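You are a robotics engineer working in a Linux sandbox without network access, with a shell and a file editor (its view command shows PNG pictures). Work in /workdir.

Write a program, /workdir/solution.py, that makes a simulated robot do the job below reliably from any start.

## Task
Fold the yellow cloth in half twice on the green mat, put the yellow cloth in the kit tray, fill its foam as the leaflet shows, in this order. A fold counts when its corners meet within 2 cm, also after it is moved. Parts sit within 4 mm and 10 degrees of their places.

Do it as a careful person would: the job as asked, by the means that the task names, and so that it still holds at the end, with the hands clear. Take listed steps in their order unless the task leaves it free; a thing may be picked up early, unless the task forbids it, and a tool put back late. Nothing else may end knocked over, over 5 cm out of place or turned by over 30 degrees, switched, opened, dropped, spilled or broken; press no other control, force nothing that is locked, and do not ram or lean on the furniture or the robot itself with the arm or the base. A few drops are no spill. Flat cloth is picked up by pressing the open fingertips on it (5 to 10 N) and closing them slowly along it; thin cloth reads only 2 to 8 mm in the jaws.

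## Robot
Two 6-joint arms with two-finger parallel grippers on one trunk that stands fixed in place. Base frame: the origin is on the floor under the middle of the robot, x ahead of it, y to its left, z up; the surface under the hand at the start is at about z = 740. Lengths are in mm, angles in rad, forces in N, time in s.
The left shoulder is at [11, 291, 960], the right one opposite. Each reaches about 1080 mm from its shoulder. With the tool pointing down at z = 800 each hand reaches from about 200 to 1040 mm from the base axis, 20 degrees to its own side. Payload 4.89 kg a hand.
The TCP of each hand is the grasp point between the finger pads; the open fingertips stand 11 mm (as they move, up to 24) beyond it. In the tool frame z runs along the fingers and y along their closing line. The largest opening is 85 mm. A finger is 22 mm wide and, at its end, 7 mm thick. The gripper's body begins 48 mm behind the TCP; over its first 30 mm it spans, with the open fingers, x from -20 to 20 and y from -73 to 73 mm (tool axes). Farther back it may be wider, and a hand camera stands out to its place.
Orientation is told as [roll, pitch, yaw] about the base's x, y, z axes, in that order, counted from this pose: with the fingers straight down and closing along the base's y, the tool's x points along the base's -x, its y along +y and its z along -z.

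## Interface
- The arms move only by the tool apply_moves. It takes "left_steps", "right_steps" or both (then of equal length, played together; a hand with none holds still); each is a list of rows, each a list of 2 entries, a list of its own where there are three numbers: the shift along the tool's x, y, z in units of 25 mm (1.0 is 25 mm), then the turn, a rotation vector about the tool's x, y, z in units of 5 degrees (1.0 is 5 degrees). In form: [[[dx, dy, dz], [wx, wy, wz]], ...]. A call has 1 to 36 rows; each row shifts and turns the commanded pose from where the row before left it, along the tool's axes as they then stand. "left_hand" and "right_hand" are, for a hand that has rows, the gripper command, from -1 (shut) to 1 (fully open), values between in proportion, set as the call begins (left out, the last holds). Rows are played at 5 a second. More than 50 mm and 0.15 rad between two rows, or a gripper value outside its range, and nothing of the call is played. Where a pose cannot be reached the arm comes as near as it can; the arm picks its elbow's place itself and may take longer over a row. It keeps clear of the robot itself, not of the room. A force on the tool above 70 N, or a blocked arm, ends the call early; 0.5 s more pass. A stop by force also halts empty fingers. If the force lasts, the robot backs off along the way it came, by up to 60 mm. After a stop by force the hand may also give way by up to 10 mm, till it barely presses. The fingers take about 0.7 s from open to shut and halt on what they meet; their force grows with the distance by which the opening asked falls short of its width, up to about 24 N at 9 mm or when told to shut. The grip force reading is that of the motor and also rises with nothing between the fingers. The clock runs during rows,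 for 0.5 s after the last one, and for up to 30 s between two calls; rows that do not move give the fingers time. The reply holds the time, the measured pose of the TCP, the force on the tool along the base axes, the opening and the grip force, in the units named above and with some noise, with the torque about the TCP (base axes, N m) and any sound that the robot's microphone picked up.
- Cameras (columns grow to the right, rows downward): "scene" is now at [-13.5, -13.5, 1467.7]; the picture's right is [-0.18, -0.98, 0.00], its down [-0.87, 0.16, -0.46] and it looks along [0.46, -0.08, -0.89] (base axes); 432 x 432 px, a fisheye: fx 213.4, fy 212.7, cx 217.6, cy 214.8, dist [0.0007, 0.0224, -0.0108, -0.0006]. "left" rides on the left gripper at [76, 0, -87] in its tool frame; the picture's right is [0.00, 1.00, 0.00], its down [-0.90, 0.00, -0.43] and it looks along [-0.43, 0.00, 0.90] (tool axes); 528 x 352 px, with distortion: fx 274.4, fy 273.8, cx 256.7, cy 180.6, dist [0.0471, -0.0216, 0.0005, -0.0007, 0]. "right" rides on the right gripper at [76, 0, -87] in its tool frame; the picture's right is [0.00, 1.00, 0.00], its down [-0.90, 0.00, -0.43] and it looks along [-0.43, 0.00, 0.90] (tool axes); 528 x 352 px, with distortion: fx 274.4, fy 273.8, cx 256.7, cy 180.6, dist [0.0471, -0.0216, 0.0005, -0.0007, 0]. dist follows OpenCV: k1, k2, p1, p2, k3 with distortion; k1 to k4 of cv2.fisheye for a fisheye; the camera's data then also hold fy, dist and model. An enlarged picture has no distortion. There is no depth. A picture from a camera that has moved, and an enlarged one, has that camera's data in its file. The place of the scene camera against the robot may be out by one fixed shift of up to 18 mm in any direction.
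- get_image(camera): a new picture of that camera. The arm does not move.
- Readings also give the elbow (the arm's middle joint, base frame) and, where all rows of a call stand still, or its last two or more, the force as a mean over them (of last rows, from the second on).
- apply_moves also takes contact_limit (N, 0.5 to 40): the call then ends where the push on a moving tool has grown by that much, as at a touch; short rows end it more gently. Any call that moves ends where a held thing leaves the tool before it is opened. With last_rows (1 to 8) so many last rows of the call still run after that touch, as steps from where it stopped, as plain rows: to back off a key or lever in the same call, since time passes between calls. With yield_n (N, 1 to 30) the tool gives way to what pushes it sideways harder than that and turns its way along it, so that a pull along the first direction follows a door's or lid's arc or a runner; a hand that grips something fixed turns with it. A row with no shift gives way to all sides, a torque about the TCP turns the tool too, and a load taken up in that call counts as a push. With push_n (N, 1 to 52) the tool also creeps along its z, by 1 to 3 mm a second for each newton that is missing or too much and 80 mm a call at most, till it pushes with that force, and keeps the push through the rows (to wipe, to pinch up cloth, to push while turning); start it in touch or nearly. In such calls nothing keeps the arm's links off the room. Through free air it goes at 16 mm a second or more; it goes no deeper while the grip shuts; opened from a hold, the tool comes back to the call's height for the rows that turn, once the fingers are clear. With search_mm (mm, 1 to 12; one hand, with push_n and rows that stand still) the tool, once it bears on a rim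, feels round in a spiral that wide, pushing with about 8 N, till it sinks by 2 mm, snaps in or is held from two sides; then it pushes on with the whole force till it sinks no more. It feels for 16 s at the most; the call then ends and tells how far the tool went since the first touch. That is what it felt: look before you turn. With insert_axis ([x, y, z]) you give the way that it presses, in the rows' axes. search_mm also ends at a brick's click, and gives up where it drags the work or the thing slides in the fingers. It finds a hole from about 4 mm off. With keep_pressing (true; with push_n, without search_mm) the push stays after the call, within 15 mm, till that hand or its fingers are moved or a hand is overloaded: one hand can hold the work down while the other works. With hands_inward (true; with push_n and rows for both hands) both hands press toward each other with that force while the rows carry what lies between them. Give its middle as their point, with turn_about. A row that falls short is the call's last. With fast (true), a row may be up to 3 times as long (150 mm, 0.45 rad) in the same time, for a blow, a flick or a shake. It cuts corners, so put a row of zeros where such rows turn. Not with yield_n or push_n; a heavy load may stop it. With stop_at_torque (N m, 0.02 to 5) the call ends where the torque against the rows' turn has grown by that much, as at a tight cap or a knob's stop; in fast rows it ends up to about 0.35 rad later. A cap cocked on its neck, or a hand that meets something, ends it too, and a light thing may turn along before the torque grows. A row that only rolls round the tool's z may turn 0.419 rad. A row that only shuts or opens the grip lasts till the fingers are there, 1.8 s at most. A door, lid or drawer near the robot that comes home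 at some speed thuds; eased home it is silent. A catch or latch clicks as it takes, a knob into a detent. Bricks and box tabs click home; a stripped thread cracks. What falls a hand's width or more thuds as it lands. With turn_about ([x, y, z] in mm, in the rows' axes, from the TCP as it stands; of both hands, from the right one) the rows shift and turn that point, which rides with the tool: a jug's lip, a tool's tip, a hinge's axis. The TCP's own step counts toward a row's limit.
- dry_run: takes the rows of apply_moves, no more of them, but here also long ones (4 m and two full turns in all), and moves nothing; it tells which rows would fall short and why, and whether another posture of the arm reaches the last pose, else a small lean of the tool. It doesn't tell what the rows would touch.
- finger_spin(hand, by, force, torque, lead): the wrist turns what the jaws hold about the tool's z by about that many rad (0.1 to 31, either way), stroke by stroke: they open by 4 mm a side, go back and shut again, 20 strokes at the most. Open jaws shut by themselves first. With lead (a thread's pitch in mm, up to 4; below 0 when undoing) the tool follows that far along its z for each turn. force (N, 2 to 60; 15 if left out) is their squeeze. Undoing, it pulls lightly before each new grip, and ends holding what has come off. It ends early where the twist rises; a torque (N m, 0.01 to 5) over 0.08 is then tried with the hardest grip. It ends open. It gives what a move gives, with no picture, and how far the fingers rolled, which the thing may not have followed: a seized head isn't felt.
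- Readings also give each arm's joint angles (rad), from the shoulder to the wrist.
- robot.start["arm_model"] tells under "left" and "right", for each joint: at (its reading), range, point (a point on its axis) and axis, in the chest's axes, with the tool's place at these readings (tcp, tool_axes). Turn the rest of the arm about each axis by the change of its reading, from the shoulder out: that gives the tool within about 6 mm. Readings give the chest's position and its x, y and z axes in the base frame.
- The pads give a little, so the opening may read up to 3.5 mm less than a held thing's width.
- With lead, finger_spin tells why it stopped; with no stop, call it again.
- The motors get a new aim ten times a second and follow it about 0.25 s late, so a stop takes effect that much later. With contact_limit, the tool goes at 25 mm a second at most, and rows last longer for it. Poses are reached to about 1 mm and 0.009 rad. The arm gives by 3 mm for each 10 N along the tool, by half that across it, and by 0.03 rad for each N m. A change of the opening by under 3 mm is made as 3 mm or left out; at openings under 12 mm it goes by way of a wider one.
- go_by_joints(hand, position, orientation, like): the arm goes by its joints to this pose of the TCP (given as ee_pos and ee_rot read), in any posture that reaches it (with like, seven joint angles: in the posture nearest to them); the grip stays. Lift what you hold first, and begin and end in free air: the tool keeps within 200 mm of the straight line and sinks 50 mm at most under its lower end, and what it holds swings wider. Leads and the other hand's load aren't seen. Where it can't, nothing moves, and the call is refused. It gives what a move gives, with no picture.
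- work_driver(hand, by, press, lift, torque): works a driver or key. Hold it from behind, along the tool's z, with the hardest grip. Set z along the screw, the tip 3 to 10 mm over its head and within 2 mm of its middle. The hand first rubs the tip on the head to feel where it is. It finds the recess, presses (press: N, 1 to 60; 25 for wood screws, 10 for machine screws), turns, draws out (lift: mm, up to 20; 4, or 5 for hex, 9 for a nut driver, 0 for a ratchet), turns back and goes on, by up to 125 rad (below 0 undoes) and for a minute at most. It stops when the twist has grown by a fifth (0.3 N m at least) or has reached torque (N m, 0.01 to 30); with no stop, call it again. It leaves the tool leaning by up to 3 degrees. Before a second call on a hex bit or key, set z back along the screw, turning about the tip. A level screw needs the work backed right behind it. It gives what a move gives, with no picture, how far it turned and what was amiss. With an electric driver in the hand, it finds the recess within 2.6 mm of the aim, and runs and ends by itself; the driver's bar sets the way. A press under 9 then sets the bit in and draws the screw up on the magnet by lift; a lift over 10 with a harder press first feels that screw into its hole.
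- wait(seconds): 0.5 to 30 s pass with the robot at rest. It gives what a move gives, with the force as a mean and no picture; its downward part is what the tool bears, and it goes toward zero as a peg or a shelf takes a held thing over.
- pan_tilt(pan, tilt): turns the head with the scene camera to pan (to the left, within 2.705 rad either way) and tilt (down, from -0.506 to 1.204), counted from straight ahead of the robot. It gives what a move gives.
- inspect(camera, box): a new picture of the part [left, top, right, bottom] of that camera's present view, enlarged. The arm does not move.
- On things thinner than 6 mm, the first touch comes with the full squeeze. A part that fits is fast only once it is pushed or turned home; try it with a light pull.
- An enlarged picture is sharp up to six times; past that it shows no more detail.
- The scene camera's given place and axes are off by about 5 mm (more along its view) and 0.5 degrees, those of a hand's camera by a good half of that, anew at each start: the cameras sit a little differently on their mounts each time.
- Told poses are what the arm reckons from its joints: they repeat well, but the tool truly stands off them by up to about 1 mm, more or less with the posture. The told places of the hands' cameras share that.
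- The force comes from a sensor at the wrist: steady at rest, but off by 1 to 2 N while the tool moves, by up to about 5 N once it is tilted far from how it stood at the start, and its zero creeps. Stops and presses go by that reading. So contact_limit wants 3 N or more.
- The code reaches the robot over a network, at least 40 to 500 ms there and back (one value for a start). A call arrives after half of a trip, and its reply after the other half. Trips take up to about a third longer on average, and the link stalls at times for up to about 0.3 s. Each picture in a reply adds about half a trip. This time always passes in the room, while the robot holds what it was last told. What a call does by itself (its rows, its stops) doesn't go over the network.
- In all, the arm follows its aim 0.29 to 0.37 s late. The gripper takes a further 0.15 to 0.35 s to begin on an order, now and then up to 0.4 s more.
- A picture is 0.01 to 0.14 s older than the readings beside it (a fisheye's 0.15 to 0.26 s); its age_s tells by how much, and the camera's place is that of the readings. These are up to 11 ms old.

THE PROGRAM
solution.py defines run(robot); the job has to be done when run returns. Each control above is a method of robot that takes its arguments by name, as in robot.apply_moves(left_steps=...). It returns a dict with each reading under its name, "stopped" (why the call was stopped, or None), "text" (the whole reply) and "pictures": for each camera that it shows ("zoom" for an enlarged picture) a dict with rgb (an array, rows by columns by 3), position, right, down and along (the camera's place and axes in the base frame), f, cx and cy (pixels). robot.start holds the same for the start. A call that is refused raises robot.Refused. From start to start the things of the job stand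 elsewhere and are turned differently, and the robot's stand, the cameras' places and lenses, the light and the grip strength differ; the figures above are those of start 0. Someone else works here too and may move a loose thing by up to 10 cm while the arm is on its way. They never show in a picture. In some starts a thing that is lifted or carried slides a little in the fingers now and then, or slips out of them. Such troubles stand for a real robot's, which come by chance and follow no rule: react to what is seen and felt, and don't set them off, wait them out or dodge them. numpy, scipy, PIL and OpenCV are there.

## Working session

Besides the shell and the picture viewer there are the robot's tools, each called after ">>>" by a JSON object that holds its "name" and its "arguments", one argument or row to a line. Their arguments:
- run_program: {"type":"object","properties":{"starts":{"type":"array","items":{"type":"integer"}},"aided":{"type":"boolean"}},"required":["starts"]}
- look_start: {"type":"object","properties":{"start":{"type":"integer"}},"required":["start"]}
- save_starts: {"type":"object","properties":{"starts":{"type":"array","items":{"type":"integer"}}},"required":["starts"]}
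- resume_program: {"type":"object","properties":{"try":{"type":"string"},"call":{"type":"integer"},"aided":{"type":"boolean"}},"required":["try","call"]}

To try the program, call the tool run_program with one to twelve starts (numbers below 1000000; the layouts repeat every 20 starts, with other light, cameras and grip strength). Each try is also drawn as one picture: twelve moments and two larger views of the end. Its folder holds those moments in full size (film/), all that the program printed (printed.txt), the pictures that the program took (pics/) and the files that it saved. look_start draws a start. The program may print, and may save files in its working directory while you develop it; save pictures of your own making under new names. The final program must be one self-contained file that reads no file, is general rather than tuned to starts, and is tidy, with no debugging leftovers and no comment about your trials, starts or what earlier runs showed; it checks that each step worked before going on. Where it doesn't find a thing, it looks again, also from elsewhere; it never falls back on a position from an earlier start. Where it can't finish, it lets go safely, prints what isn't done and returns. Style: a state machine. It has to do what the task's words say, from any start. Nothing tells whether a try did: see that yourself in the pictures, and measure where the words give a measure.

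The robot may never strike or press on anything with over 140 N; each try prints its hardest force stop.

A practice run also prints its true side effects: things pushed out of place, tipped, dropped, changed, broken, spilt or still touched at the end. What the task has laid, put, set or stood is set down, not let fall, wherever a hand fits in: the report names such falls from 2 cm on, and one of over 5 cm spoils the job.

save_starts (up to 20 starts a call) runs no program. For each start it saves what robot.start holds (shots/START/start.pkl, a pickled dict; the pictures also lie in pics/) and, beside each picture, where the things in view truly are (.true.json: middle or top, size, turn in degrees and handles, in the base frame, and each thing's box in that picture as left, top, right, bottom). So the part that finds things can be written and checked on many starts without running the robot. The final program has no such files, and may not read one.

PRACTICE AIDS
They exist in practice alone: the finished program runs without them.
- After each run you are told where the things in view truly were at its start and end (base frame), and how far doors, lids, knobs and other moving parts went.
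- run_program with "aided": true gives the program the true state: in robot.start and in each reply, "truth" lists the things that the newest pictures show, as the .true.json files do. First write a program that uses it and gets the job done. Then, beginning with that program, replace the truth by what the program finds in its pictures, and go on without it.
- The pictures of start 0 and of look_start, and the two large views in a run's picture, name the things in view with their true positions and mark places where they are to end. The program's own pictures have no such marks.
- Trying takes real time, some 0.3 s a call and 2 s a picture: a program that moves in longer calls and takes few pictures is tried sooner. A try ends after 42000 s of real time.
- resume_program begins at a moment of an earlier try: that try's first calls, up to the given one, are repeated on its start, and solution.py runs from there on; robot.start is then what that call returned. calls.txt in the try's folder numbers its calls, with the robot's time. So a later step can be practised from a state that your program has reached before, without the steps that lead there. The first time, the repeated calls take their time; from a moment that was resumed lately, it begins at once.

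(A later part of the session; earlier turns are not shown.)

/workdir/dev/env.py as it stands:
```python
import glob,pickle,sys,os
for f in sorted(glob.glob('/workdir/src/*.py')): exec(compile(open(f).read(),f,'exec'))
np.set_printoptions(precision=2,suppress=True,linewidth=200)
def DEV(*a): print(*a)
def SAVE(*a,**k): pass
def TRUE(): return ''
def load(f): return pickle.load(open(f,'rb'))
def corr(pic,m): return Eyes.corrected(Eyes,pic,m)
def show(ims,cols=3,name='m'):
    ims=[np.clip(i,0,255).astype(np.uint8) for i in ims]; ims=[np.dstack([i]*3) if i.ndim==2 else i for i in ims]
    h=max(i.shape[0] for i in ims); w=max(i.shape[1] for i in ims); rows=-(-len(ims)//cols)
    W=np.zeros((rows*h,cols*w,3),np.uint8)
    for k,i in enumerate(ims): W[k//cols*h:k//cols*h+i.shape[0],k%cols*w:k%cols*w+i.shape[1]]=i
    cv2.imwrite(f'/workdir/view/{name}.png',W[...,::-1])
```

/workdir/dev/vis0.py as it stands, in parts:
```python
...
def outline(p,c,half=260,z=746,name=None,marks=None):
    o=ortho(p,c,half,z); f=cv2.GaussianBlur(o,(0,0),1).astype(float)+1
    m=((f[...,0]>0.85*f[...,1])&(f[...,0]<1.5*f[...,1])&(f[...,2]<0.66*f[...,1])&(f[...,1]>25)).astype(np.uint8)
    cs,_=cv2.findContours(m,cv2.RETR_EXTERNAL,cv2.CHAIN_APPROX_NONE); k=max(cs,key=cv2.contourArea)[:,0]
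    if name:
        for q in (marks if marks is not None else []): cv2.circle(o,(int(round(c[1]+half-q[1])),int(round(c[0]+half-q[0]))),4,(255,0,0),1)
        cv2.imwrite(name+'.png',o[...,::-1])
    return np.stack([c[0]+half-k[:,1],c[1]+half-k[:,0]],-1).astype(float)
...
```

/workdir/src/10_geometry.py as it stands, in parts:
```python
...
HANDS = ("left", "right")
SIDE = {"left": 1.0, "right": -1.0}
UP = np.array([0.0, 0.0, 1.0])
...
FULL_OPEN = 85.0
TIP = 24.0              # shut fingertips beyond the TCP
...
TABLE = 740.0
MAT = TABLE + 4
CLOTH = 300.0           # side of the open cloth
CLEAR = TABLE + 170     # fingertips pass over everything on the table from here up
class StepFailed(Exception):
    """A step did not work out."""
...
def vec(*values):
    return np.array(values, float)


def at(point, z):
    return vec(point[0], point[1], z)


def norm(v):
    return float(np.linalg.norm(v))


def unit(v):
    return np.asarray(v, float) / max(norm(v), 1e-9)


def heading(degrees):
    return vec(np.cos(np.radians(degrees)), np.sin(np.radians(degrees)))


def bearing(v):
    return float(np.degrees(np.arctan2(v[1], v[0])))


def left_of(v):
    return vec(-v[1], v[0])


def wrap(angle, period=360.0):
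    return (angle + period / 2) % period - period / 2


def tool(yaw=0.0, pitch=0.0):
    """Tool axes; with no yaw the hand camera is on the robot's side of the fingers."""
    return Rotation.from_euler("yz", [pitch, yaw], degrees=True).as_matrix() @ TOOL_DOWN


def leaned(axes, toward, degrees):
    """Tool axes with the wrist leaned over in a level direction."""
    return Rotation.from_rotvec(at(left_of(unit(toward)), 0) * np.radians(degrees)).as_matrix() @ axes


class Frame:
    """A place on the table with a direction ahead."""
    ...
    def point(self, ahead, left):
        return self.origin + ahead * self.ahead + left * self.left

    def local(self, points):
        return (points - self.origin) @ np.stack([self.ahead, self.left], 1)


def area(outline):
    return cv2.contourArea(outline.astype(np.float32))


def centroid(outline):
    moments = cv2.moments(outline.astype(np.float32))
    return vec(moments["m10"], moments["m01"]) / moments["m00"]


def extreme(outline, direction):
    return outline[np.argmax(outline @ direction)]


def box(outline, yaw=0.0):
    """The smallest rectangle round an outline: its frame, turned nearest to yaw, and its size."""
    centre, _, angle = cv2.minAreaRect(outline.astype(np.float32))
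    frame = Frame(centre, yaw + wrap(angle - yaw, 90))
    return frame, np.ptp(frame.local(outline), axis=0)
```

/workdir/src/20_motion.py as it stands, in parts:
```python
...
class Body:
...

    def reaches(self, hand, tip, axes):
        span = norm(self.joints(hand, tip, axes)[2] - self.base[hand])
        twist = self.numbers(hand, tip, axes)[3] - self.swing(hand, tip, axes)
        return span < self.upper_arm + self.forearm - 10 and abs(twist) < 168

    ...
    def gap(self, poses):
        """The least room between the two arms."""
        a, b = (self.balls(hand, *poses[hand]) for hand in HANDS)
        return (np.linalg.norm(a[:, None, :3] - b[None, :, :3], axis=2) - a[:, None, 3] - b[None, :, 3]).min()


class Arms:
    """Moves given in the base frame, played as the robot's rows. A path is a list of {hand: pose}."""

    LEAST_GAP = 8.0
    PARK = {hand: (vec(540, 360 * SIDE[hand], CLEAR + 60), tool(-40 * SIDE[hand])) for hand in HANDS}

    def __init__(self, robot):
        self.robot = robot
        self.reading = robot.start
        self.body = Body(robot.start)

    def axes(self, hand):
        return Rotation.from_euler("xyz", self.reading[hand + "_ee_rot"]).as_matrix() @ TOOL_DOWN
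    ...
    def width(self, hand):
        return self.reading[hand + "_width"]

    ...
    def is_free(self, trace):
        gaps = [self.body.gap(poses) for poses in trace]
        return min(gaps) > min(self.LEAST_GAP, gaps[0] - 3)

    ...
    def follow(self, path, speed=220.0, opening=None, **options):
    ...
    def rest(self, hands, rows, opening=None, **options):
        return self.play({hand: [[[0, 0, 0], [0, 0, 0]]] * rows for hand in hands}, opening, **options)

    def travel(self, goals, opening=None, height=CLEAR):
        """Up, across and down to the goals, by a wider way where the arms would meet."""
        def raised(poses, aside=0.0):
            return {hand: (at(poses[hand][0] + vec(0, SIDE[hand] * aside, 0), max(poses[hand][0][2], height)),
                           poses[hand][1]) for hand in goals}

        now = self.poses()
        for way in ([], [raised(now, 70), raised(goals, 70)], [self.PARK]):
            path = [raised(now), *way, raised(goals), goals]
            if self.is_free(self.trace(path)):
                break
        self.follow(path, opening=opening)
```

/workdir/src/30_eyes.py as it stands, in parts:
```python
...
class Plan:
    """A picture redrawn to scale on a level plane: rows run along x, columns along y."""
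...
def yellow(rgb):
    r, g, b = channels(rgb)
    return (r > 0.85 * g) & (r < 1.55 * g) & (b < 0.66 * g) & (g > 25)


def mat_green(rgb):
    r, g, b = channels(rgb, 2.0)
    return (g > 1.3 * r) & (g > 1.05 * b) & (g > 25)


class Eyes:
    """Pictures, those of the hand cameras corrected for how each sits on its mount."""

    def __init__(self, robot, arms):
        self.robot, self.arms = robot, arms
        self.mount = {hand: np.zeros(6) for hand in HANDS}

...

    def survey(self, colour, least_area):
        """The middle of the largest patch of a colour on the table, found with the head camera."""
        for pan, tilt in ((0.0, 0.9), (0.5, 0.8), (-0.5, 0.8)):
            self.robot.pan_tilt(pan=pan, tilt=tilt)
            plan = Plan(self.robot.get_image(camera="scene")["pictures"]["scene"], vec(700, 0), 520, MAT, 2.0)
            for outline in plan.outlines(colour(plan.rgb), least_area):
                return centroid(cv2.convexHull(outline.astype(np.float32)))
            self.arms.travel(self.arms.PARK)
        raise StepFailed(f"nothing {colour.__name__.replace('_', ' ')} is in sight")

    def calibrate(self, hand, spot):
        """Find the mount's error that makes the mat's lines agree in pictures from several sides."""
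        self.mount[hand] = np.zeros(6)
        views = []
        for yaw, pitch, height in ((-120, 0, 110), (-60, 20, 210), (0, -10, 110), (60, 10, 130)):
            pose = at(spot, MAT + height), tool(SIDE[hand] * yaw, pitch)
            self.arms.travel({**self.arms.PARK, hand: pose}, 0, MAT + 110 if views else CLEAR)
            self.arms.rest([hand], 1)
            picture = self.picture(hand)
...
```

View /workdir/view/m.png

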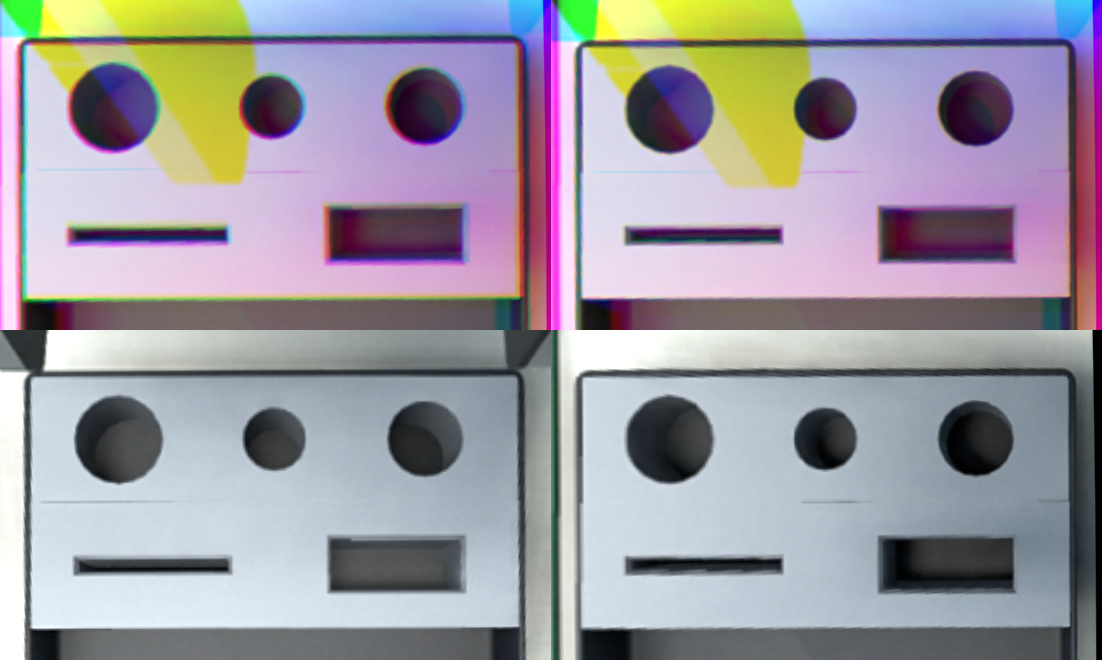

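```bash
cd /workdir
python3 - <<'E'
import re
p='src/10_geometry.py'; s=open(p).read()
s=s.replace('''    def local(self, points):
        return (points - self.origin) @ np.stack([self.ahead, self.left], 1)
''','''    def moved(self, ahead, left=0.0, turn=0.0):
        return Frame(self.point(ahead, left), self.yaw + turn)

    def local(self, points):
        return (points - self.origin) @ np.stack([self.ahead, self.left], 1)
''')
s=s.replace('''CLOTH = 300.0 ''','''FOAM = TABLE + 30
CLOTH = 300.0 ''')
open(p,'w').write(s)
p='src/20_motion.py'; s=open(p).read()
s=s.replace('''    PARK = {hand: (vec(540, 360 * SIDE[hand], CLEAR + 60), tool(-40 * SIDE[hand])) for hand in HANDS}''','''    PARK = {hand: (vec(520, 340 * SIDE[hand] + 50, CLEAR + 60), tool(-40 * SIDE[hand])) for hand in HANDS}''')
open(p,'w').write(s)
p='src/30_eyes.py'; s=open(p).read()
s=s.replace('''    def __init__(self, robot, arms):
        self.robot, self.arms = robot, arms
''','''    CAMERA = vec(76, 0, -87 - TIP)      # from the fingertips, in the tool's axes
    SIGHT = unit(vec(-0.26, 0, 0.97))   # the middle of what it sees past the fingers

    def __init__(self, robot, arms):
        self.robot, self.arms = robot, arms
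''')
s=s.replace('''    def survey(self, colour, least_area):
        """The middle of the largest patch of a colour on the table, found with the head camera."""
        for pan''','''    def look(self, hand, point, distance, yaw=0.0):
        """A picture of a point from as nearly above it as the hand reaches, with the other hand away."""
        for lean in range(0, 50, 5):
            axes = leaned(tool(yaw, 15), (self.arms.body.base[hand] - point)[:2], lean)
            tip = point - axes @ (self.CAMERA + distance * self.SIGHT)
            if self.arms.body.reaches(hand, at(tip, max(tip[2], CLEAR)), axes):
                break
        self.arms.travel({**self.arms.PARK, hand: (tip, axes)}, FULL_OPEN)
        self.arms.rest([hand], 1)
        return self.picture(hand)

    def survey(self, colour, least_area):
        """The middle of the largest patch of a colour on the table, found with the head camera."""
        self.arms.travel(self.arms.PARK)
        for pan''')
s=s.replace('''astype(np.float32)))
            self.arms.travel(self.arms.PARK)
''','''astype(np.float32)))
''')
s=s.replace('''    def calibrate(self, hand, spot):''','''    def find_mat(self, place):
        for shift in (vec(0, 0), vec(-40, 40), vec(40, -40)):
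            plan = Plan(self.look("left", at(place + shift, MAT), 430), place, 360, MAT, 2.0)
            patches = plan.outlines(mat_green(plan.rgb), 3000)
            if patches:
                mat, size = box(np.concatenate(patches))
                if size.min() > 1.2 * CLOTH:
                    return mat
        raise StepFailed("the mat's edges are not in sight")

    def calibrate(self, hand, spot):''')
open(p,'w').write(s)
p='src/20_motion.py'; s=open(p).read()
a=s.index('    def travel(')
s=s[:a]+'''    def travel(self, goals, opening=None, height=CLEAR):
        """Up, across and down to the goals, by a wider way where the arms would meet."""
        def raised(poses, aside=0.0):
            return {hand: (at(poses[hand][0] + vec(-aside, SIDE[hand] * aside, 0), max(poses[hand][0][2], height)),
                           poses[hand][1]) for hand in goals}

        now = self.poses()
        for way in ([], [raised(now, 60), raised(goals, 60)], [self.PARK]):
            path = [raised(now), *way, raised(goals), goals]
            trace = self.trace(path)
            if self.is_free(trace) and all(self.body.reaches(hand, *poses[hand], 0) for poses in trace for hand in goals):
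                break
        self.follow(path, opening=opening)


'''
s=s.replace('''    def reaches(self, hand, tip, axes):''','''    def reaches(self, hand, tip, axes, margin=10.0):''')
s=s.replace('''self.forearm - 10 and abs(twist) < 168''','''self.forearm - 3 - margin and abs(twist) < 175 - margin''')
open(p,'w').write(s)
E
cat > src/40_cloth.py <<'E'
# ------------------------------------------------------------------- cloth

class Pair:
    """Both hands side by side on the cloth; its frame lies midway between them."""

    def __init__(self, left, right, splay=0.0, right_yaw=90.0):
        self.frame = Frame((left + right) / 2, bearing(left - right) - 90)
        self.half = norm(left - right) / 2
        self.splay = splay
        self.yaws = {"left": -90.0, "right": right_yaw}

    def poses(self, frame, height, lean=0.0):
        """The hands about a frame, at a height over the mat, the wrists leaned back."""
        poses = {}
        for hand in HANDS:
            axes = leaned(tool(frame.yaw + self.yaws[hand]), SIDE[hand] * frame.left, self.splay)
            poses[hand] = at(frame.point(0, SIDE[hand] * self.half), MAT + height), leaned(axes, -frame.ahead, lean)
        return poses

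    def carried(self, goal, height, leans):
        """The path from the pair's own frame to another one."""
        start, turn = self.frame, wrap(goal.yaw - self.frame.yaw)
        return [self.poses(Frame(start.origin + part * (goal.origin - start.origin), start.yaw + part * turn),
                           height, np.interp(part, (0, 1), leans)) for part in np.linspace(0, 1, 7)]


def edge_point(outline, frame, left=0.0):
    """Where the outline ends straight ahead of a frame, so far to the left."""
    local = frame.local(outline)
    near = local[np.abs(local[:, 1] - left) < 6]
    if not len(near):
        raise StepFailed("the cloth has an odd shape")
    return frame.point(near[:, 0].max(), left)


def edge_direction(outline, corner, inward):
    """The way the outline runs from a corner, to the side that leads more inward."""
    start = np.roll(outline, -np.argmin(np.linalg.norm(outline - corner, axis=1)), 0)
    ways = [unit(side[np.argmax(np.linalg.norm(side - corner, axis=1) > 60)] - corner) for side in (start, start[::-1])]
    return max(ways, key=lambda way: way @ inward)


class Cloth:
    """Opening, folding and stowing the cloth."""

    PRESS = 7.0
    HELD = 0.8      # the jaws read more than this with cloth in them

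    def __init__(self, arms, eyes, mat):
        self.arms, self.eyes, self.mat = arms, eyes, mat
        self.home = mat.moved(-40, -60)
        self.place = mat.origin
        self.outline = None
        self.trail = mat.ahead      # the side that trailed when it was last laid, and so lies open

    def look(self, distance=420.0, thickness=2.0):
        for _ in range(4):
            picture = self.eyes.look("left", at(self.place, MAT), distance)
            plan = Plan(picture, self.place, 260, MAT + thickness)
            outlines = plan.outlines(yellow(plan.rgb), 5000)
            if not outlines:
                self.place = self.eyes.survey(yellow, 5000)
                continue
            aim, self.place, self.outline = self.place, centroid(outlines[0]), outlines[0]
            if norm(self.place - aim) < 45:
                DEV("look", round(area(self.outline)), box(self.outline)[1].round(), box(self.outline)[0].yaw, TRUE())
                SAVE(plan, "look")
                return
        raise StepFailed("the cloth is not in full view")

    def check_hold(self, hands=HANDS):
        if min(map(self.arms.width, hands)) < self.HELD:
            raise StepFailed("the cloth is not in the fingers")

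    def approach(self, grips, opening):
        self.arms.travel({hand: (tip + 45 * UP, axes) for hand, (tip, axes) in grips.items()}, opening, MAT + 110)
        self.arms.follow([grips], speed=100)

    def pinch(self, grips, openings):
        """Press the open fingertips on the cloth and close them; a hand that misses tries the next opening."""
        self.approach(grips, openings[0])
        hands = list(grips)
        for opening in openings:
            if opening != openings[0]:
                self.arms.rest(hands, 3, opening)
            self.arms.rest(hands, 4, push_n=self.PRESS)
            self.arms.rest(hands, 6, 0, push_n=self.PRESS)
            self.arms.rest(hands, 2)
            self.arms.shift(hands, 14 * UP, speed=60)
            DEV("  pinch", opening, {h: self.arms.width(h) for h in hands})
            hands = [hand for hand in hands if self.arms.width(hand) < self.HELD]
            if not hands:
                return
        raise StepFailed("the fingers did not catch the cloth")

    def release(self, hands, opening, away):
        self.arms.rest(hands, 4, opening)
        self.arms.follow([{hand: (self.arms.tip(hand) + at(away * share, rise), self.arms.axes(hand)) for hand in hands}
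                          for share, rise in ((0.7, 22), (1.0, 80))], speed=100)

    def draw_near(self):
        """Drag the cloth by its near end to where both hands reach all of it."""
        near = self.outline[self.outline[:, 0] < self.outline[:, 0].min() + 70].mean(0) + vec(8, 0)
        way = vec(620, self.home.origin[1] - 20) - self.place
        self.pinch({"left": (at(near, MAT + 12), tool())}, (60, 70, 80))
        self.arms.follow([{"left": (at(near + way * share, MAT + height), tool())}
                          for share, height in ((0, 17), (vec(0.3, 1), 17), (1, 17), (1, 10))], speed=140)
        self.release(["left"], 60, vec(0, 0))
        self.place, self.trail = self.place + way, vec(1, 0)

    def corners(self, outward, fan=45.0):
        return [extreme(self.outline, heading(outward + turn)) for turn in (fan, -fan)]

    def lies_open(self):
        """Whether the cloth lies square and at its full width; a narrow tuck at one end falls out later."""
        frame, size = box(self.outline, bearing(self.trail))
        corners = np.abs(frame.local(np.array(self.corners(frame.yaw) + self.corners(frame.yaw + 180))))
        blunt = np.linalg.norm(size / 2 - corners, axis=1)
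        DEV("  open?", size.round(), blunt.round(), round(area(self.outline) / size.prod(), 3))
        return abs(size[1] - CLOTH) < 9 and CLOTH - 38 < size[0] < CLOTH + 9 and blunt[:2].max() < 9 and blunt.max() < 16

    def corner_grips(self, corners):
        """Poses that close along the side edges at two corners, or None where the arms cannot take them."""
        for ends in sorted((corners, corners[::-1]), key=lambda ends: -ends[0][1]):
            grips = {}
            inward = unit(self.place - (ends[0] + ends[1]) / 2)
            for hand, corner, other in zip(HANDS, ends, ends[::-1]):
                side = edge_direction(self.outline, corner, inward)
                across = left_of(side) * np.sign(left_of(side) @ (self.place - corner))
                axes = leaned(tool(bearing(across)), corner - other, 10 if norm(corner - other) < 190 else 0)
                grips[hand] = at(corner + 12 * across + 33 * side, MAT + 8), axes
            if (all(self.arms.body.reaches(hand, tip + 130 * UP, axes) for hand, (tip, axes) in grips.items())
                    and self.arms.body.gap(grips) > 2 * self.arms.LEAST_GAP):
                return grips
        return None

    def shake_out(self, crosswise):
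        """Lift the cloth by the ends of one edge, let it hang taut and lay it down trailing."""
        yaw = box(self.outline, bearing(self.trail))[0].yaw
        edges = {turn: self.corners(yaw + turn, 50) for turn in (0, 90, -90, 180)}
        bonus = {0: -100 if crosswise else 200, 90: 0, -90: 0, 180: -150}
        ranked = sorted(edges, key=lambda turn: abs(norm(np.subtract(*edges[turn])) - CLOTH) - bonus[turn])
        grips = next(filter(None, (self.corner_grips(edges[turn]) for turn in ranked)), None)
        if grips is None:
            return self.draw_near()
        self.pinch(grips, (50, 56, 62))
        pair = Pair(*(grips[hand][0][:2] for hand in HANDS))
        pair.splay = 10 if pair.half < 90 else 0
        onward = np.sign(pair.frame.ahead @ (pair.frame.origin - self.place))
        hang, lean = self.home.moved(-150 * onward), 0 if onward > 0 else 22
        pair.frame = pair.frame.moved(-40 * onward)
        path = pair.carried(hang, 307, (0, lean))
        for index, drop in enumerate((175, 110, 60, 20)):
            path[index] = {hand: (tip - drop * UP, axes) for hand, (tip, axes) in path[index].items()}
        self.arms.follow(path)
        pair.half = 145
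        self.arms.follow([pair.poses(hang, 307, lean)], speed=20, contact_limit=3)
        pair.half = norm(self.arms.tip("left") - self.arms.tip("right")) / 2 - 1
        DEV("  gap", round(2 * pair.half + 2), onward, TRUE())
        self.arms.follow([pair.poses(hang.moved(onward * run), height, lean if height > 200 else 0)
                          for run, height in ((-10, 282), (30, 222), (170, 72), (250, 22), (285, 8))], speed=150)
        self.release(HANDS, 50, vec(0, 0))
        self.place, self.trail = self.home.origin, -onward * self.home.ahead

    def spread(self):
        self.look()
        if not self.lies_open() and norm(self.place - self.home.origin) > 40:
            self.draw_near()
            self.look()
        for attempt in range(9):
            if self.lies_open():
                return
            self.shake_out(crosswise=attempt % 3 == 2)
            self.look()
        raise StepFailed("the cloth does not lie open")

    def lay_folded(self, pair, centre, last_height, opening):
        """Lift the cloth by its middle line so that the halves hang together, and lay it down trailing."""
        start = centre.moved(75)
        self.arms.follow([pair.poses(pair.frame, 35), pair.poses(pair.frame, 175)], speed=120)
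        self.arms.rest(HANDS, 3)
        self.arms.follow(pair.carried(start, 175, (0, 30)), speed=150)
        self.arms.rest(HANDS, 3)
        DEV("  hangs", [self.arms.width(h) for h in HANDS], TRUE())
        self.arms.follow([pair.poses(start.moved(-run), height, 30)
                          for run, height in ((0, 145), (30, 110), (100, 45), (130, 21), (140, last_height))], speed=100)
        self.release(HANDS, opening, -45 * centre.ahead)
        self.place, self.trail = centre.origin, centre.ahead

    def fold_once(self):
        frame = box(self.outline, bearing(self.trail))[0]
        ends = []
        for corner, turn in zip(self.corners(frame.yaw), (90, -90)):
            middle = Frame(corner - CLOTH / 2 * frame.ahead, frame.yaw + turn)
            ends.append(edge_point(self.outline, middle) - 12 * middle.ahead)
        pair = Pair(*sorted(ends, key=lambda end: -end[1]))
        self.pinch(pair.poses(pair.frame, 6), (38, 41, 44))
        self.lay_folded(pair, self.mat.moved(-20, -60, 45), 10, 16)
        self.look(thickness=3)

    def fold_twice(self):
        frame = box(self.outline, bearing(self.trail))[0]
        middle = Frame(np.mean(self.corners(frame.yaw), 0), frame.yaw)
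        hems, fold = edge_point(self.outline, middle), edge_point(self.outline, middle.moved(0, 0, 180))
        pair = Pair(hems - 18 * frame.ahead, fold + 12 * frame.ahead, splay=10)
        DEV("  F,M", hems, fold, norm(hems - fold))
        self.arms.travel(pair.poses(pair.frame, 60), 34, MAT + 110)
        self.pinch({"right": pair.poses(pair.frame, 12)["right"]}, (40, 43, 46, 50))
        self.arms.follow([pair.poses(pair.frame, 9.5)], speed=60)
        pair.frame = pair.frame.moved(0, -35)
        self.arms.follow([pair.poses(pair.frame, 9.5)], speed=30)
        DEV("  drawn", TRUE())
        self.arms.rest(["left"], 6, 0)
        DEV("  shut", self.arms.width("left"), TRUE())
        self.check_hold()
        self.lay_folded(pair, self.mat.moved(-40, -60), 14, 22)
        self.look(300, 8)

    def stow(self, bay):
        frame, size = box(self.outline, bearing(-self.trail))
        pair = Pair(*(edge_point(self.outline, frame, side * (size[1] / 2 - 16)) for side in (-1, 1)), 10, -90)
        opening = 32

        def lower_pad_at(poses):
            return {hand: (tip + opening / 2 * axes[:, 1] * np.sign(axes[2, 1]), axes) for hand, (tip, axes) in poses.items()}

        self.approach(lower_pad_at(pair.poses(pair.frame.moved(-10), 6.5, 38)), opening)
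        self.arms.shift(HANDS, at(13 * pair.frame.ahead, 0), speed=25)
        self.arms.rest(HANDS, 5, 0)
        DEV("  shut", [self.arms.width(h) for h in HANDS], TRUE())
        self.check_hold()
        lift = pair.poses(pair.frame.moved(30), 50, 30)
        pair.frame = pair.frame.moved(80)
        self.arms.follow([lift, *pair.carried(bay.moved(150), 195, (20, 30))], speed=120)
        self.arms.rest(HANDS, 3)
        DEV("  hangs", [self.arms.width(h) for h in HANDS], TRUE())
        self.arms.follow([pair.poses(bay.moved(run), height, 30) for run, height in
                          ((145, 165), (110, 145), (65, 105), (0, 50), (-40, 22), (-52, 12), (-62, 10))], speed=70)
        self.arms.rest(HANDS, 4, 16)
        self.arms.shift(HANDS, at(-25 * bay.ahead, 50), speed=60)
        self.place, self.trail = bay.origin, bay.ahead
        self.look(300, 8)


E
cat > dev/j1.py <<'E'
def run(robot):
    arms=Arms(robot); eyes=Eyes(robot,arms)
    m=eyes.survey(mat_green,40000)
    eyes.calibrate('left',m+vec(-90,-50)); _pickle.dump(eyes.mount,open('mount.pkl','wb'))
    mat=eyes.find_mat(m); bay=vec(*SPY.truth['kit tray_top']['top'][:2]); DEV('mat',m-bay-[95,370],mat.origin-bay-[95,370],mat.yaw)
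    cloth=Cloth(arms,eyes,mat)
    try:
        cloth.spread(); DEV('FOLD1'); cloth.fold_once(); DEV('FOLD2'); cloth.fold_twice(); DEV('STOW'); cloth.stow(Frame(bay,0))
    except StepFailed as e: DEV('FAILED',e)
E
cat src/*.py dev/j1.py dev/wrap.py > solution.py; python3 -m pyflakes solution.py 2>/dev/null | head; python3 -c "import solution"
```

```text
(no output)
```

>>> {"name": "run_program", "arguments": {
  "starts": [1,2,3,4,5,6],
  "aided": true
}}

```text
start 1: the program ran to its end; ended at 549 s after 201 calls; force stops 0; side effects: none; picture: runs/035_start1/film.png
truly, at the start (base frame, mm): yellow cloth middle [739.0, 270.0, 762.0], its own corners [[701.0, 306.0, 745.0], [654.0, 249.0, 745.0], [836.0, 223.0, 745.0], [853.0, 340.0, 745.0]], 34% lying open; green mat top [725.0, 180.0, 744.0], turned 90.0 degrees; kit tray top [630.0, -190.0, 744.0], turned -90.0 degrees; blue spray bottle middle [658.0, -406.0, 789.0], turned -98.0 degrees; red primer bottle middle [781.0, -449.0, 774.0], turned 80.0 degrees; green wax tube middle [827.0, -351.0, 780.0], turned 20.0 degrees; pocket squeegee middle [559.0, -345.0, 789.0], turned -90.0 degrees; felt block middle [478.0, -296.0, 770.0], turned 130.0 degrees; kit tray middle [680.0, -190.0, 755.0], turned -90.0 degrees
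truly, at the end (base frame, mm): yellow cloth middle [641.0, -221.0, 757.0], its own corners [[748.0, -256.0, 771.0], [742.0, -254.0, 773.0], [699.0, -145.0, 753.0], [692.0, -128.0, 750.0]], 30% lying open; green mat top [725.0, 180.0, 744.0], turned 90.0 degrees; kit tray top [630.0, -190.0, 744.0], turned -90.0 degrees; blue spray bottle middle [658.0, -406.0, 789.0], turned -98.0 degrees; red primer bottle middle [781.0, -449.0, 774.0], turned 80.0 degrees; green wax tube middle [827.0, -351.0, 780.0], turned 20.0 degrees; pocket squeegee middle [559.0, -345.0, 789.0], turned -90.0 degrees; felt block middle [478.0, -295.0, 770.0], turned 131.0 degrees; kit tray middle [680.0, -190.0, 755.0], turned -90.0 degrees; cleaning kit leaflet middle [984.0, -285.0, 873.0], turned -90.0 degrees

start 2: the program ran to its end; ended at 386 s after 162 calls; force stops 0; side effects: none; picture: runs/035_start2/film.png
truly, at the start (base frame, mm): yellow cloth middle [789.0, 172.0, 758.0], its own corners [[770.0, 223.0, 749.0], [709.0, 186.0, 745.0], [861.0, 69.0, 745.0], [906.0, 220.0, 746.0]], 37% lying open; green mat top [725.0, 180.0, 744.0], turned 90.0 degrees; kit tray top [630.0, -190.0, 744.0], turned -90.0 degrees; blue spray bottle middle [625.0, -346.0, 789.0], turned 179.0 degrees; red primer bottle middle [770.0, -385.0, 774.0], turned 57.0 degrees; green wax tube middle [443.0, -239.0, 780.0], turned 16.0 degrees; pocket squeegee middle [559.0, -345.0, 789.0], turned -90.0 degrees; felt block middle [677.0, -472.0, 770.0], turned -126.0 degrees; kit tray middle [680.0, -190.0, 755.0], turned -90.0 degrees
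truly, at the end (base frame, mm): yellow cloth middle [720.0, 115.0, 746.0], its own corners [[586.0, -41.0, 745.0], [796.0, -23.0, 745.0], [817.0, 271.0, 745.0], [572.0, 255.0, 745.0]], 88% lying open; green mat top [725.0, 180.0, 744.0], turned 90.0 degrees; kit tray top [630.0, -190.0, 744.0], turned -90.0 degrees; blue spray bottle middle [625.0, -346.0, 789.0], turned 179.0 degrees; red primer bottle middle [770.0, -385.0, 774.0], turned 57.0 degrees; green wax tube middle [443.0, -239.0, 780.0], turned 16.0 degrees; pocket squeegee middle [559.0, -345.0, 789.0], turned -90.0 degrees; felt block middle [677.0, -472.0, 770.0], turned -126.0 degrees; kit tray middle [680.0, -190.0, 755.0], turned -90.0 degrees

start 3: the program ran to its end; ended at 370 s after 157 calls; force stops 0; side effects: none; picture: runs/035_start3/film.png
truly, at the start (base frame, mm): yellow cloth middle [759.0, 264.0, 759.0], its own corners [[721.0, 332.0, 761.0], [681.0, 264.0, 745.0], [849.0, 171.0, 746.0], [891.0, 317.0, 745.0]], 32% lying open; green mat top [725.0, 180.0, 744.0], turned 90.0 degrees; kit tray top [630.0, -190.0, 744.0], turned -90.0 degrees; blue spray bottle middle [647.0, -431.0, 789.0], turned -131.0 degrees; red primer bottle middle [664.0, -379.0, 774.0], turned -6.0 degrees; green wax tube middle [808.0, -374.0, 780.0], turned 58.0 degrees; pocket squeegee middle [559.0, -345.0, 789.0], turned -90.0 degrees; felt block middle [470.0, -422.0, 770.0], turned -134.0 degrees; kit tray middle [680.0, -190.0, 755.0], turned -90.0 degrees
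truly, at the end (base frame, mm): yellow cloth middle [639.0, -203.0, 753.0], its own corners [[735.0, -208.0, 778.0], [699.0, -128.0, 745.0], [692.0, -119.0, 745.0], [726.0, -203.0, 745.0]], 30% lying open; green mat top [725.0, 180.0, 744.0], turned 90.0 degrees; kit tray top [630.0, -190.0, 744.0], turned -90.0 degrees; blue spray bottle middle [647.0, -431.0, 789.0], turned -131.0 degrees; red primer bottle middle [664.0, -379.0, 774.0], turned -6.0 degrees; green wax tube middle [808.0, -374.0, 780.0], turned 58.0 degrees; pocket squeegee middle [559.0, -345.0, 789.0], turned -90.0 degrees; felt block middle [470.0, -422.0, 770.0], turned -134.0 degrees; kit tray middle [680.0, -190.0, 755.0], turned -90.0 degrees; cleaning kit leaflet middle [984.0, -285.0, 873.0], turned -90.0 degrees

start 4: the program ran to its end; ended at 425 s after 172 calls; force stops 0; side effects: none; picture: runs/035_start4/film.png
truly, at the start (base frame, mm): yellow cloth middle [736.0, 213.0, 761.0], its own corners [[699.0, 258.0, 745.0], [664.0, 195.0, 745.0], [850.0, 216.0, 745.0], [798.0, 338.0, 745.0]], 30% lying open; green mat top [675.0, 180.0, 744.0], turned 90.0 degrees; kit tray top [580.0, -190.0, 744.0], turned -90.0 degrees; blue spray bottle middle [733.0, -427.0, 789.0], turned -82.0 degrees; red primer bottle middle [759.0, -358.0, 774.0], turned 19.0 degrees; green wax tube middle [562.0, -344.0, 780.0], turned -133.0 degrees; pocket squeegee middle [509.0, -345.0, 789.0], turned -90.0 degrees; felt block middle [659.0, -347.0, 770.0], turned -109.0 degrees; kit tray middle [630.0, -190.0, 755.0], turned -90.0 degrees
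truly, at the end (base frame, mm): yellow cloth middle [679.0, 108.0, 747.0], its own corners [[527.0, 16.0, 745.0], [780.0, 26.0, 745.0], [776.0, 248.0, 745.0], [548.0, 256.0, 745.0]], 78% lying open; green mat top [675.0, 180.0, 744.0], turned 90.0 degrees; kit tray top [580.0, -190.0, 744.0], turned -90.0 degrees; blue spray bottle middle [733.0, -427.0, 789.0], turned -82.0 degrees; red primer bottle middle [759.0, -358.0, 774.0], turned 19.0 degrees; green wax tube middle [562.0, -344.0, 780.0], turned -133.0 degrees; pocket squeegee middle [509.0, -345.0, 789.0], turned -90.0 degrees; felt block middle [659.0, -347.0, 770.0], turned -109.0 degrees; kit tray middle [630.0, -190.0, 755.0], turned -90.0 degrees; cleaning kit leaflet middle [911.0, -305.0, 873.0], turned -86.0 degrees

start 5: the program ran to its end; ended at 281 s after 132 calls; force stops 0; side effects: microfibre is still touched; picture: runs/035_start5/film.png
truly, at the start (base frame, mm): yellow cloth middle [641.0, 194.0, 760.0], its own corners [[595.0, 226.0, 758.0], [568.0, 159.0, 745.0], [759.0, 144.0, 745.0], [742.0, 298.0, 747.0]], 32% lying open; green mat top [675.0, 180.0, 744.0], turned 90.0 degrees; kit tray top [580.0, -190.0, 744.0], turned -90.0 degrees; blue spray bottle middle [681.0, -410.0, 789.0], turned -118.0 degrees; red primer bottle middle [617.0, -355.0, 774.0], turned 105.0 degrees; green wax tube middle [765.0, -371.0, 780.0], turned 141.0 degrees; pocket squeegee middle [509.0, -345.0, 789.0], turned -90.0 degrees; felt block middle [578.0, -460.0, 770.0], turned -22.0 degrees; kit tray middle [630.0, -190.0, 755.0], turned -90.0 degrees
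truly, at the end (base frame, mm): yellow cloth middle [641.0, 101.0, 748.0], its own corners [[785.0, 60.0, 749.0], [778.0, 63.0, 750.0], [587.0, 236.0, 755.0], [595.0, 243.0, 758.0]], 46% lying open; green mat top [675.0, 180.0, 744.0], turned 90.0 degrees; kit tray top [580.0, -190.0, 744.0], turned -90.0 degrees; kit tray middle [630.0, -190.0, 755.0], turned -90.0 degrees

start 6: the program ran to its end; ended at 410 s after 162 calls; force stops 0; side effects: none; picture: runs/035_start6/film.png
truly, at the start (base frame, mm): yellow cloth middle [854.0, 152.0, 758.0], its own corners [[821.0, 198.0, 749.0], [773.0, 145.0, 745.0], [957.0, 91.0, 745.0], [954.0, 240.0, 747.0]], 35% lying open; green mat top [775.0, 80.0, 744.0], turned 90.0 degrees; kit tray top [680.0, -290.0, 744.0], turned -90.0 degrees; blue spray bottle middle [806.0, -470.0, 789.0], turned -100.0 degrees; red primer bottle middle [874.0, -468.0, 774.0], turned 58.0 degrees; green wax tube middle [722.0, -473.0, 780.0], turned -132.0 degrees; pocket squeegee middle [609.0, -445.0, 789.0], turned -90.0 degrees; felt block middle [862.0, -530.0, 770.0], turned -168.0 degrees; kit tray middle [730.0, -290.0, 755.0], turned -90.0 degrees
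truly, at the end (base frame, mm): yellow cloth middle [717.0, 14.0, 746.0], its own corners [[867.0, 156.0, 745.0], [628.0, 163.0, 745.0], [608.0, -128.0, 745.0], [850.0, -141.0, 745.0]], 88% lying open; green mat top [775.0, 80.0, 744.0], turned 90.0 degrees; kit tray top [680.0, -290.0, 744.0], turned -90.0 degrees; blue spray bottle middle [806.0, -470.0, 789.0], turned -100.0 degrees; red primer bottle middle [874.0, -468.0, 774.0], turned 58.0 degrees; green wax tube middle [722.0, -473.0, 780.0], turned -132.0 degrees; pocket squeegee middle [609.0, -445.0, 789.0], turned -90.0 degrees; kit tray middle [730.0, -290.0, 755.0], turned -90.0 degrees
truly, parts that move: mailer right inner wall turns from 90 (shut) to 0 (open) degrees: 0 at the start, 0 to 0 on the way, 0 at the end
```

```bash
cd /workdir && for s in 1 2 5; do echo == $s; grep -v pinch runs/035_start$s/res.txt | sed 's/\[\[.*\]\]//' | cut -c1-110; done; python3 - <<'E'
import glob,cv2,numpy as np
rows=[]
for s in range(1,7):
    fs=sorted(glob.glob(f'runs/035_start{s}/o*.png'))[1:13]
    r=np.zeros((165,165*12,3),np.uint8)
    for k,f in enumerate(fs): r[:,k*165:k*165+165]=cv2.resize(cv2.imread(f)[60:460,60:460],(165,165),interpolation=cv2.INTER_AREA)
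    rows.append(r)
cv2.imwrite('view/m.png',np.vstack(rows))
E
```

```text
== 1
15 calibrate left [-0.75, 0.31, 1.01, 0.41, 0.11, 0.11] 300 280 0.16
18 mat [16.8  5.3] [15.8  0.3] 0.0
24 look 30546 [240. 171.] -8.9  top 803 sp 219
24   open? [240. 171.] [29. 24. 17. 79.] 0.747
36 look 24880 [238. 143.] 14.0  top 799 sp 206
36   open? [238. 143.] [11. 18. 32. 57.] 0.731
44   gap 225 1.0  top 1066 sp 349
50 look 72596 [275. 293.] 0.7707487344741821  top 769 sp 362
50   open? [275. 293.] [13.  6.  1. 42.] 0.899
58   gap 266 -1.0  top 1063 sp 345
64 look 72847 [269. 288.] 0.0  top 771 sp 358
64   open? [269. 288.] [ 8. 24. 21.  2.] 0.94
72   gap 258 1.0  top 1064 sp 351
78 look 75169 [274. 298.] 4.6  top 775 sp 364
78   open? [274. 298.] [22.  3.  4. 34.] 0.921
91   gap 279 -1.0  top 1063 sp 372
97 look 80331 [273. 307.] -0.21142578125  top 761 sp 375
97   open? [273. 307.] [13. 20.  2.  1.] 0.959
105   gap 282 1.0  top 1064 sp 370
111 look 77953 [274. 304.] 1.5  top 766 sp 378
111   open? [274. 304.] [12.  8.  2. 10.] 0.935
119   gap 279 -1.0  top 1064 sp 374
125 look 81193 [273. 307.] 0.2301023006439209  top 760 sp 382
125   open? [273. 307.] [ 6. 16.  2.  2.] 0.967
133   gap 284 1.0  top 1064 sp 373
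139 look 78297 [274. 306.] 1.0  top 758 sp 379
139   open? [274. 306.] [12.  7.  2.  9.] 0.935
147   gap 278 -1.0  top 1064 sp 376
153 look 81098 [273. 306.] 0.20609904825687408  top 757 sp 381
153   open? [273. 306.] [7. 6. 2. 2.] 0.969
153 FOLD1
163   hangs [2.7, 2.4]  top 930 sp 294
169 look 45290 [303. 153.] -45.0  top 756 sp 295
169 FOLD2
169   F,M [772.3 171.8] [665.3  64.8] 151.3
178   drawn  top 779 sp 258
179   shut 4.1  top 779 sp 256
183   hangs [3.7, 2.0]  top 942 sp 44
189 look 22552 [167. 151.] 1.5  top 774 sp 70
189 STOW
193   shut [2.4, 2.4]  top 774 sp 66
195   hangs [2.4, 2.4]  top 952 sp 106
201 look 28486 [213. 201.] -4.6  top 808 sp 141
== 2
15 calibrate left [0.41, 1.86, 0.39, -0.27, 0.2, 0.18] 252 237 0.155
18 mat [-5.6 27.1] [5.4 0.1] 0.0
24 look 33141 [235. 176.] -27.5  top 789 sp 200
24   open? [235. 176.] [34. 28. 24. 48.] 0.802
36 look 32153 [249. 167.] 0.0  top 787 sp 219
36   open? [249. 167.] [ 6.  9. 50. 31.] 0.773
44   gap 147 1.0  top 1079 sp 312
50 look 55008 [292. 216.] -0.9391937255859375  top 786 sp 326
50   open? [292. 216.] [19.  8. 19. 31.] 0.874
58   gap 268 -1.0  top 1064 sp 364
64 look 77321 [272. 298.] 1.7  top 757 sp 374
64   open? [272. 298.] [13.  7.  2.  4.] 0.952
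72   gap 250 1.0  top 1067 sp 368
78 look 79104 [274. 307.] -2.7  top 771 sp 388
78   open? [274. 307.] [ 3. 11.  2. 36.] 0.941
86   gap 282 -1.0  top 1062 sp 367
92 look 79620 [269. 306.] -0.41820526123046875  top 764 sp 397
92   open? [269. 306.] [ 3. 14.  9.  6.] 0.965
100   gap 287 1.0  top 1065 sp 383
106 look 78642 [270. 312.] 1.3  top 765 sp 386
106   open? [270. 312.] [ 6. 16.  2. 15.] 0.932
114   gap 280 -1.0  top 1062 sp 365
120 look 76209 [259. 307.] 0.0  top 755 sp 367
120   open? [259. 307.] [ 4. 10.  3.  5.] 0.958
128   gap 284 1.0  top 1065 sp 382
134 look 78590 [274. 308.] 1.4  top 761 sp 387
134   open? [274. 308.] [ 8. 12.  3. 15.] 0.933
142   gap 279 -1.0  top 1062 sp 362
148 look 76747 [258. 307.] 0.0  top 756 sp 367
148   open? [258. 307.] [ 5. 10.  1.  2.] 0.969
156   gap 282 1.0  top 1065 sp 384
162 look 78424 [273. 309.] 1.4  top 760 sp 388
162 FAILED the cloth does not lie open
== 5
15 calibrate left [0.48, 0.89, 0.56, -0.09, 0.02, 0.05] 192 176 0.129
18 mat [ 7.9 11. ] [11.9 -1. ] 0.0
24 look 27405 [226. 165.] 5.4  top 790 sp 223
24   open? [226. 165.] [15. 22. 14. 41.] 0.737
36 look 29636 [225. 194.] 19.3  top 790 sp 205
36   open? [225. 194.] [45. 14. 22. 97.] 0.68
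44   gap 238 1.0  top 1064 sp 349
50 look 70260 [269. 284.] 4.1  top 770 sp 354
50   open? [269. 284.] [ 5. 11.  2. 34.] 0.917
58   gap 263 -1.0  top 1071 sp 388
64 look 73480 [292. 293.] 4.8  top 772 sp 390
64   open? [292. 293.] [10. 16.  5. 22.] 0.861
72   gap 259 1.0  top 1068 sp 350
78 look 76694 [275. 299.] -2.4  top 769 sp 364
78   open? [275. 299.] [ 6. 11. 20. 13.] 0.932
86   gap 280 -1.0  top 1064 sp 368
92 look 77984 [270. 303.] -1.7  top 770 sp 383
92   open? [270. 303.] [ 8. 12.  5.  2.] 0.952
100   gap 276 1.0  top 1068 sp 377
106 look 77566 [267. 305.] 1.7  top 771 sp 391
106   open? [267. 305.] [ 8.  8. 14.  9.] 0.953
106 FOLD1
116   hangs [2.9, 2.6]  top 930 sp 301
122 look 44329 [306. 153.] -44.3  top 756 sp 301
122 FOLD2
122   F,M [714.4 175.6] [611.1  69.7] 147.9
131   drawn  top 766 sp 265
132   shut 0.0  top 770 sp 265
132 FAILED the cloth is not in the fingers
```

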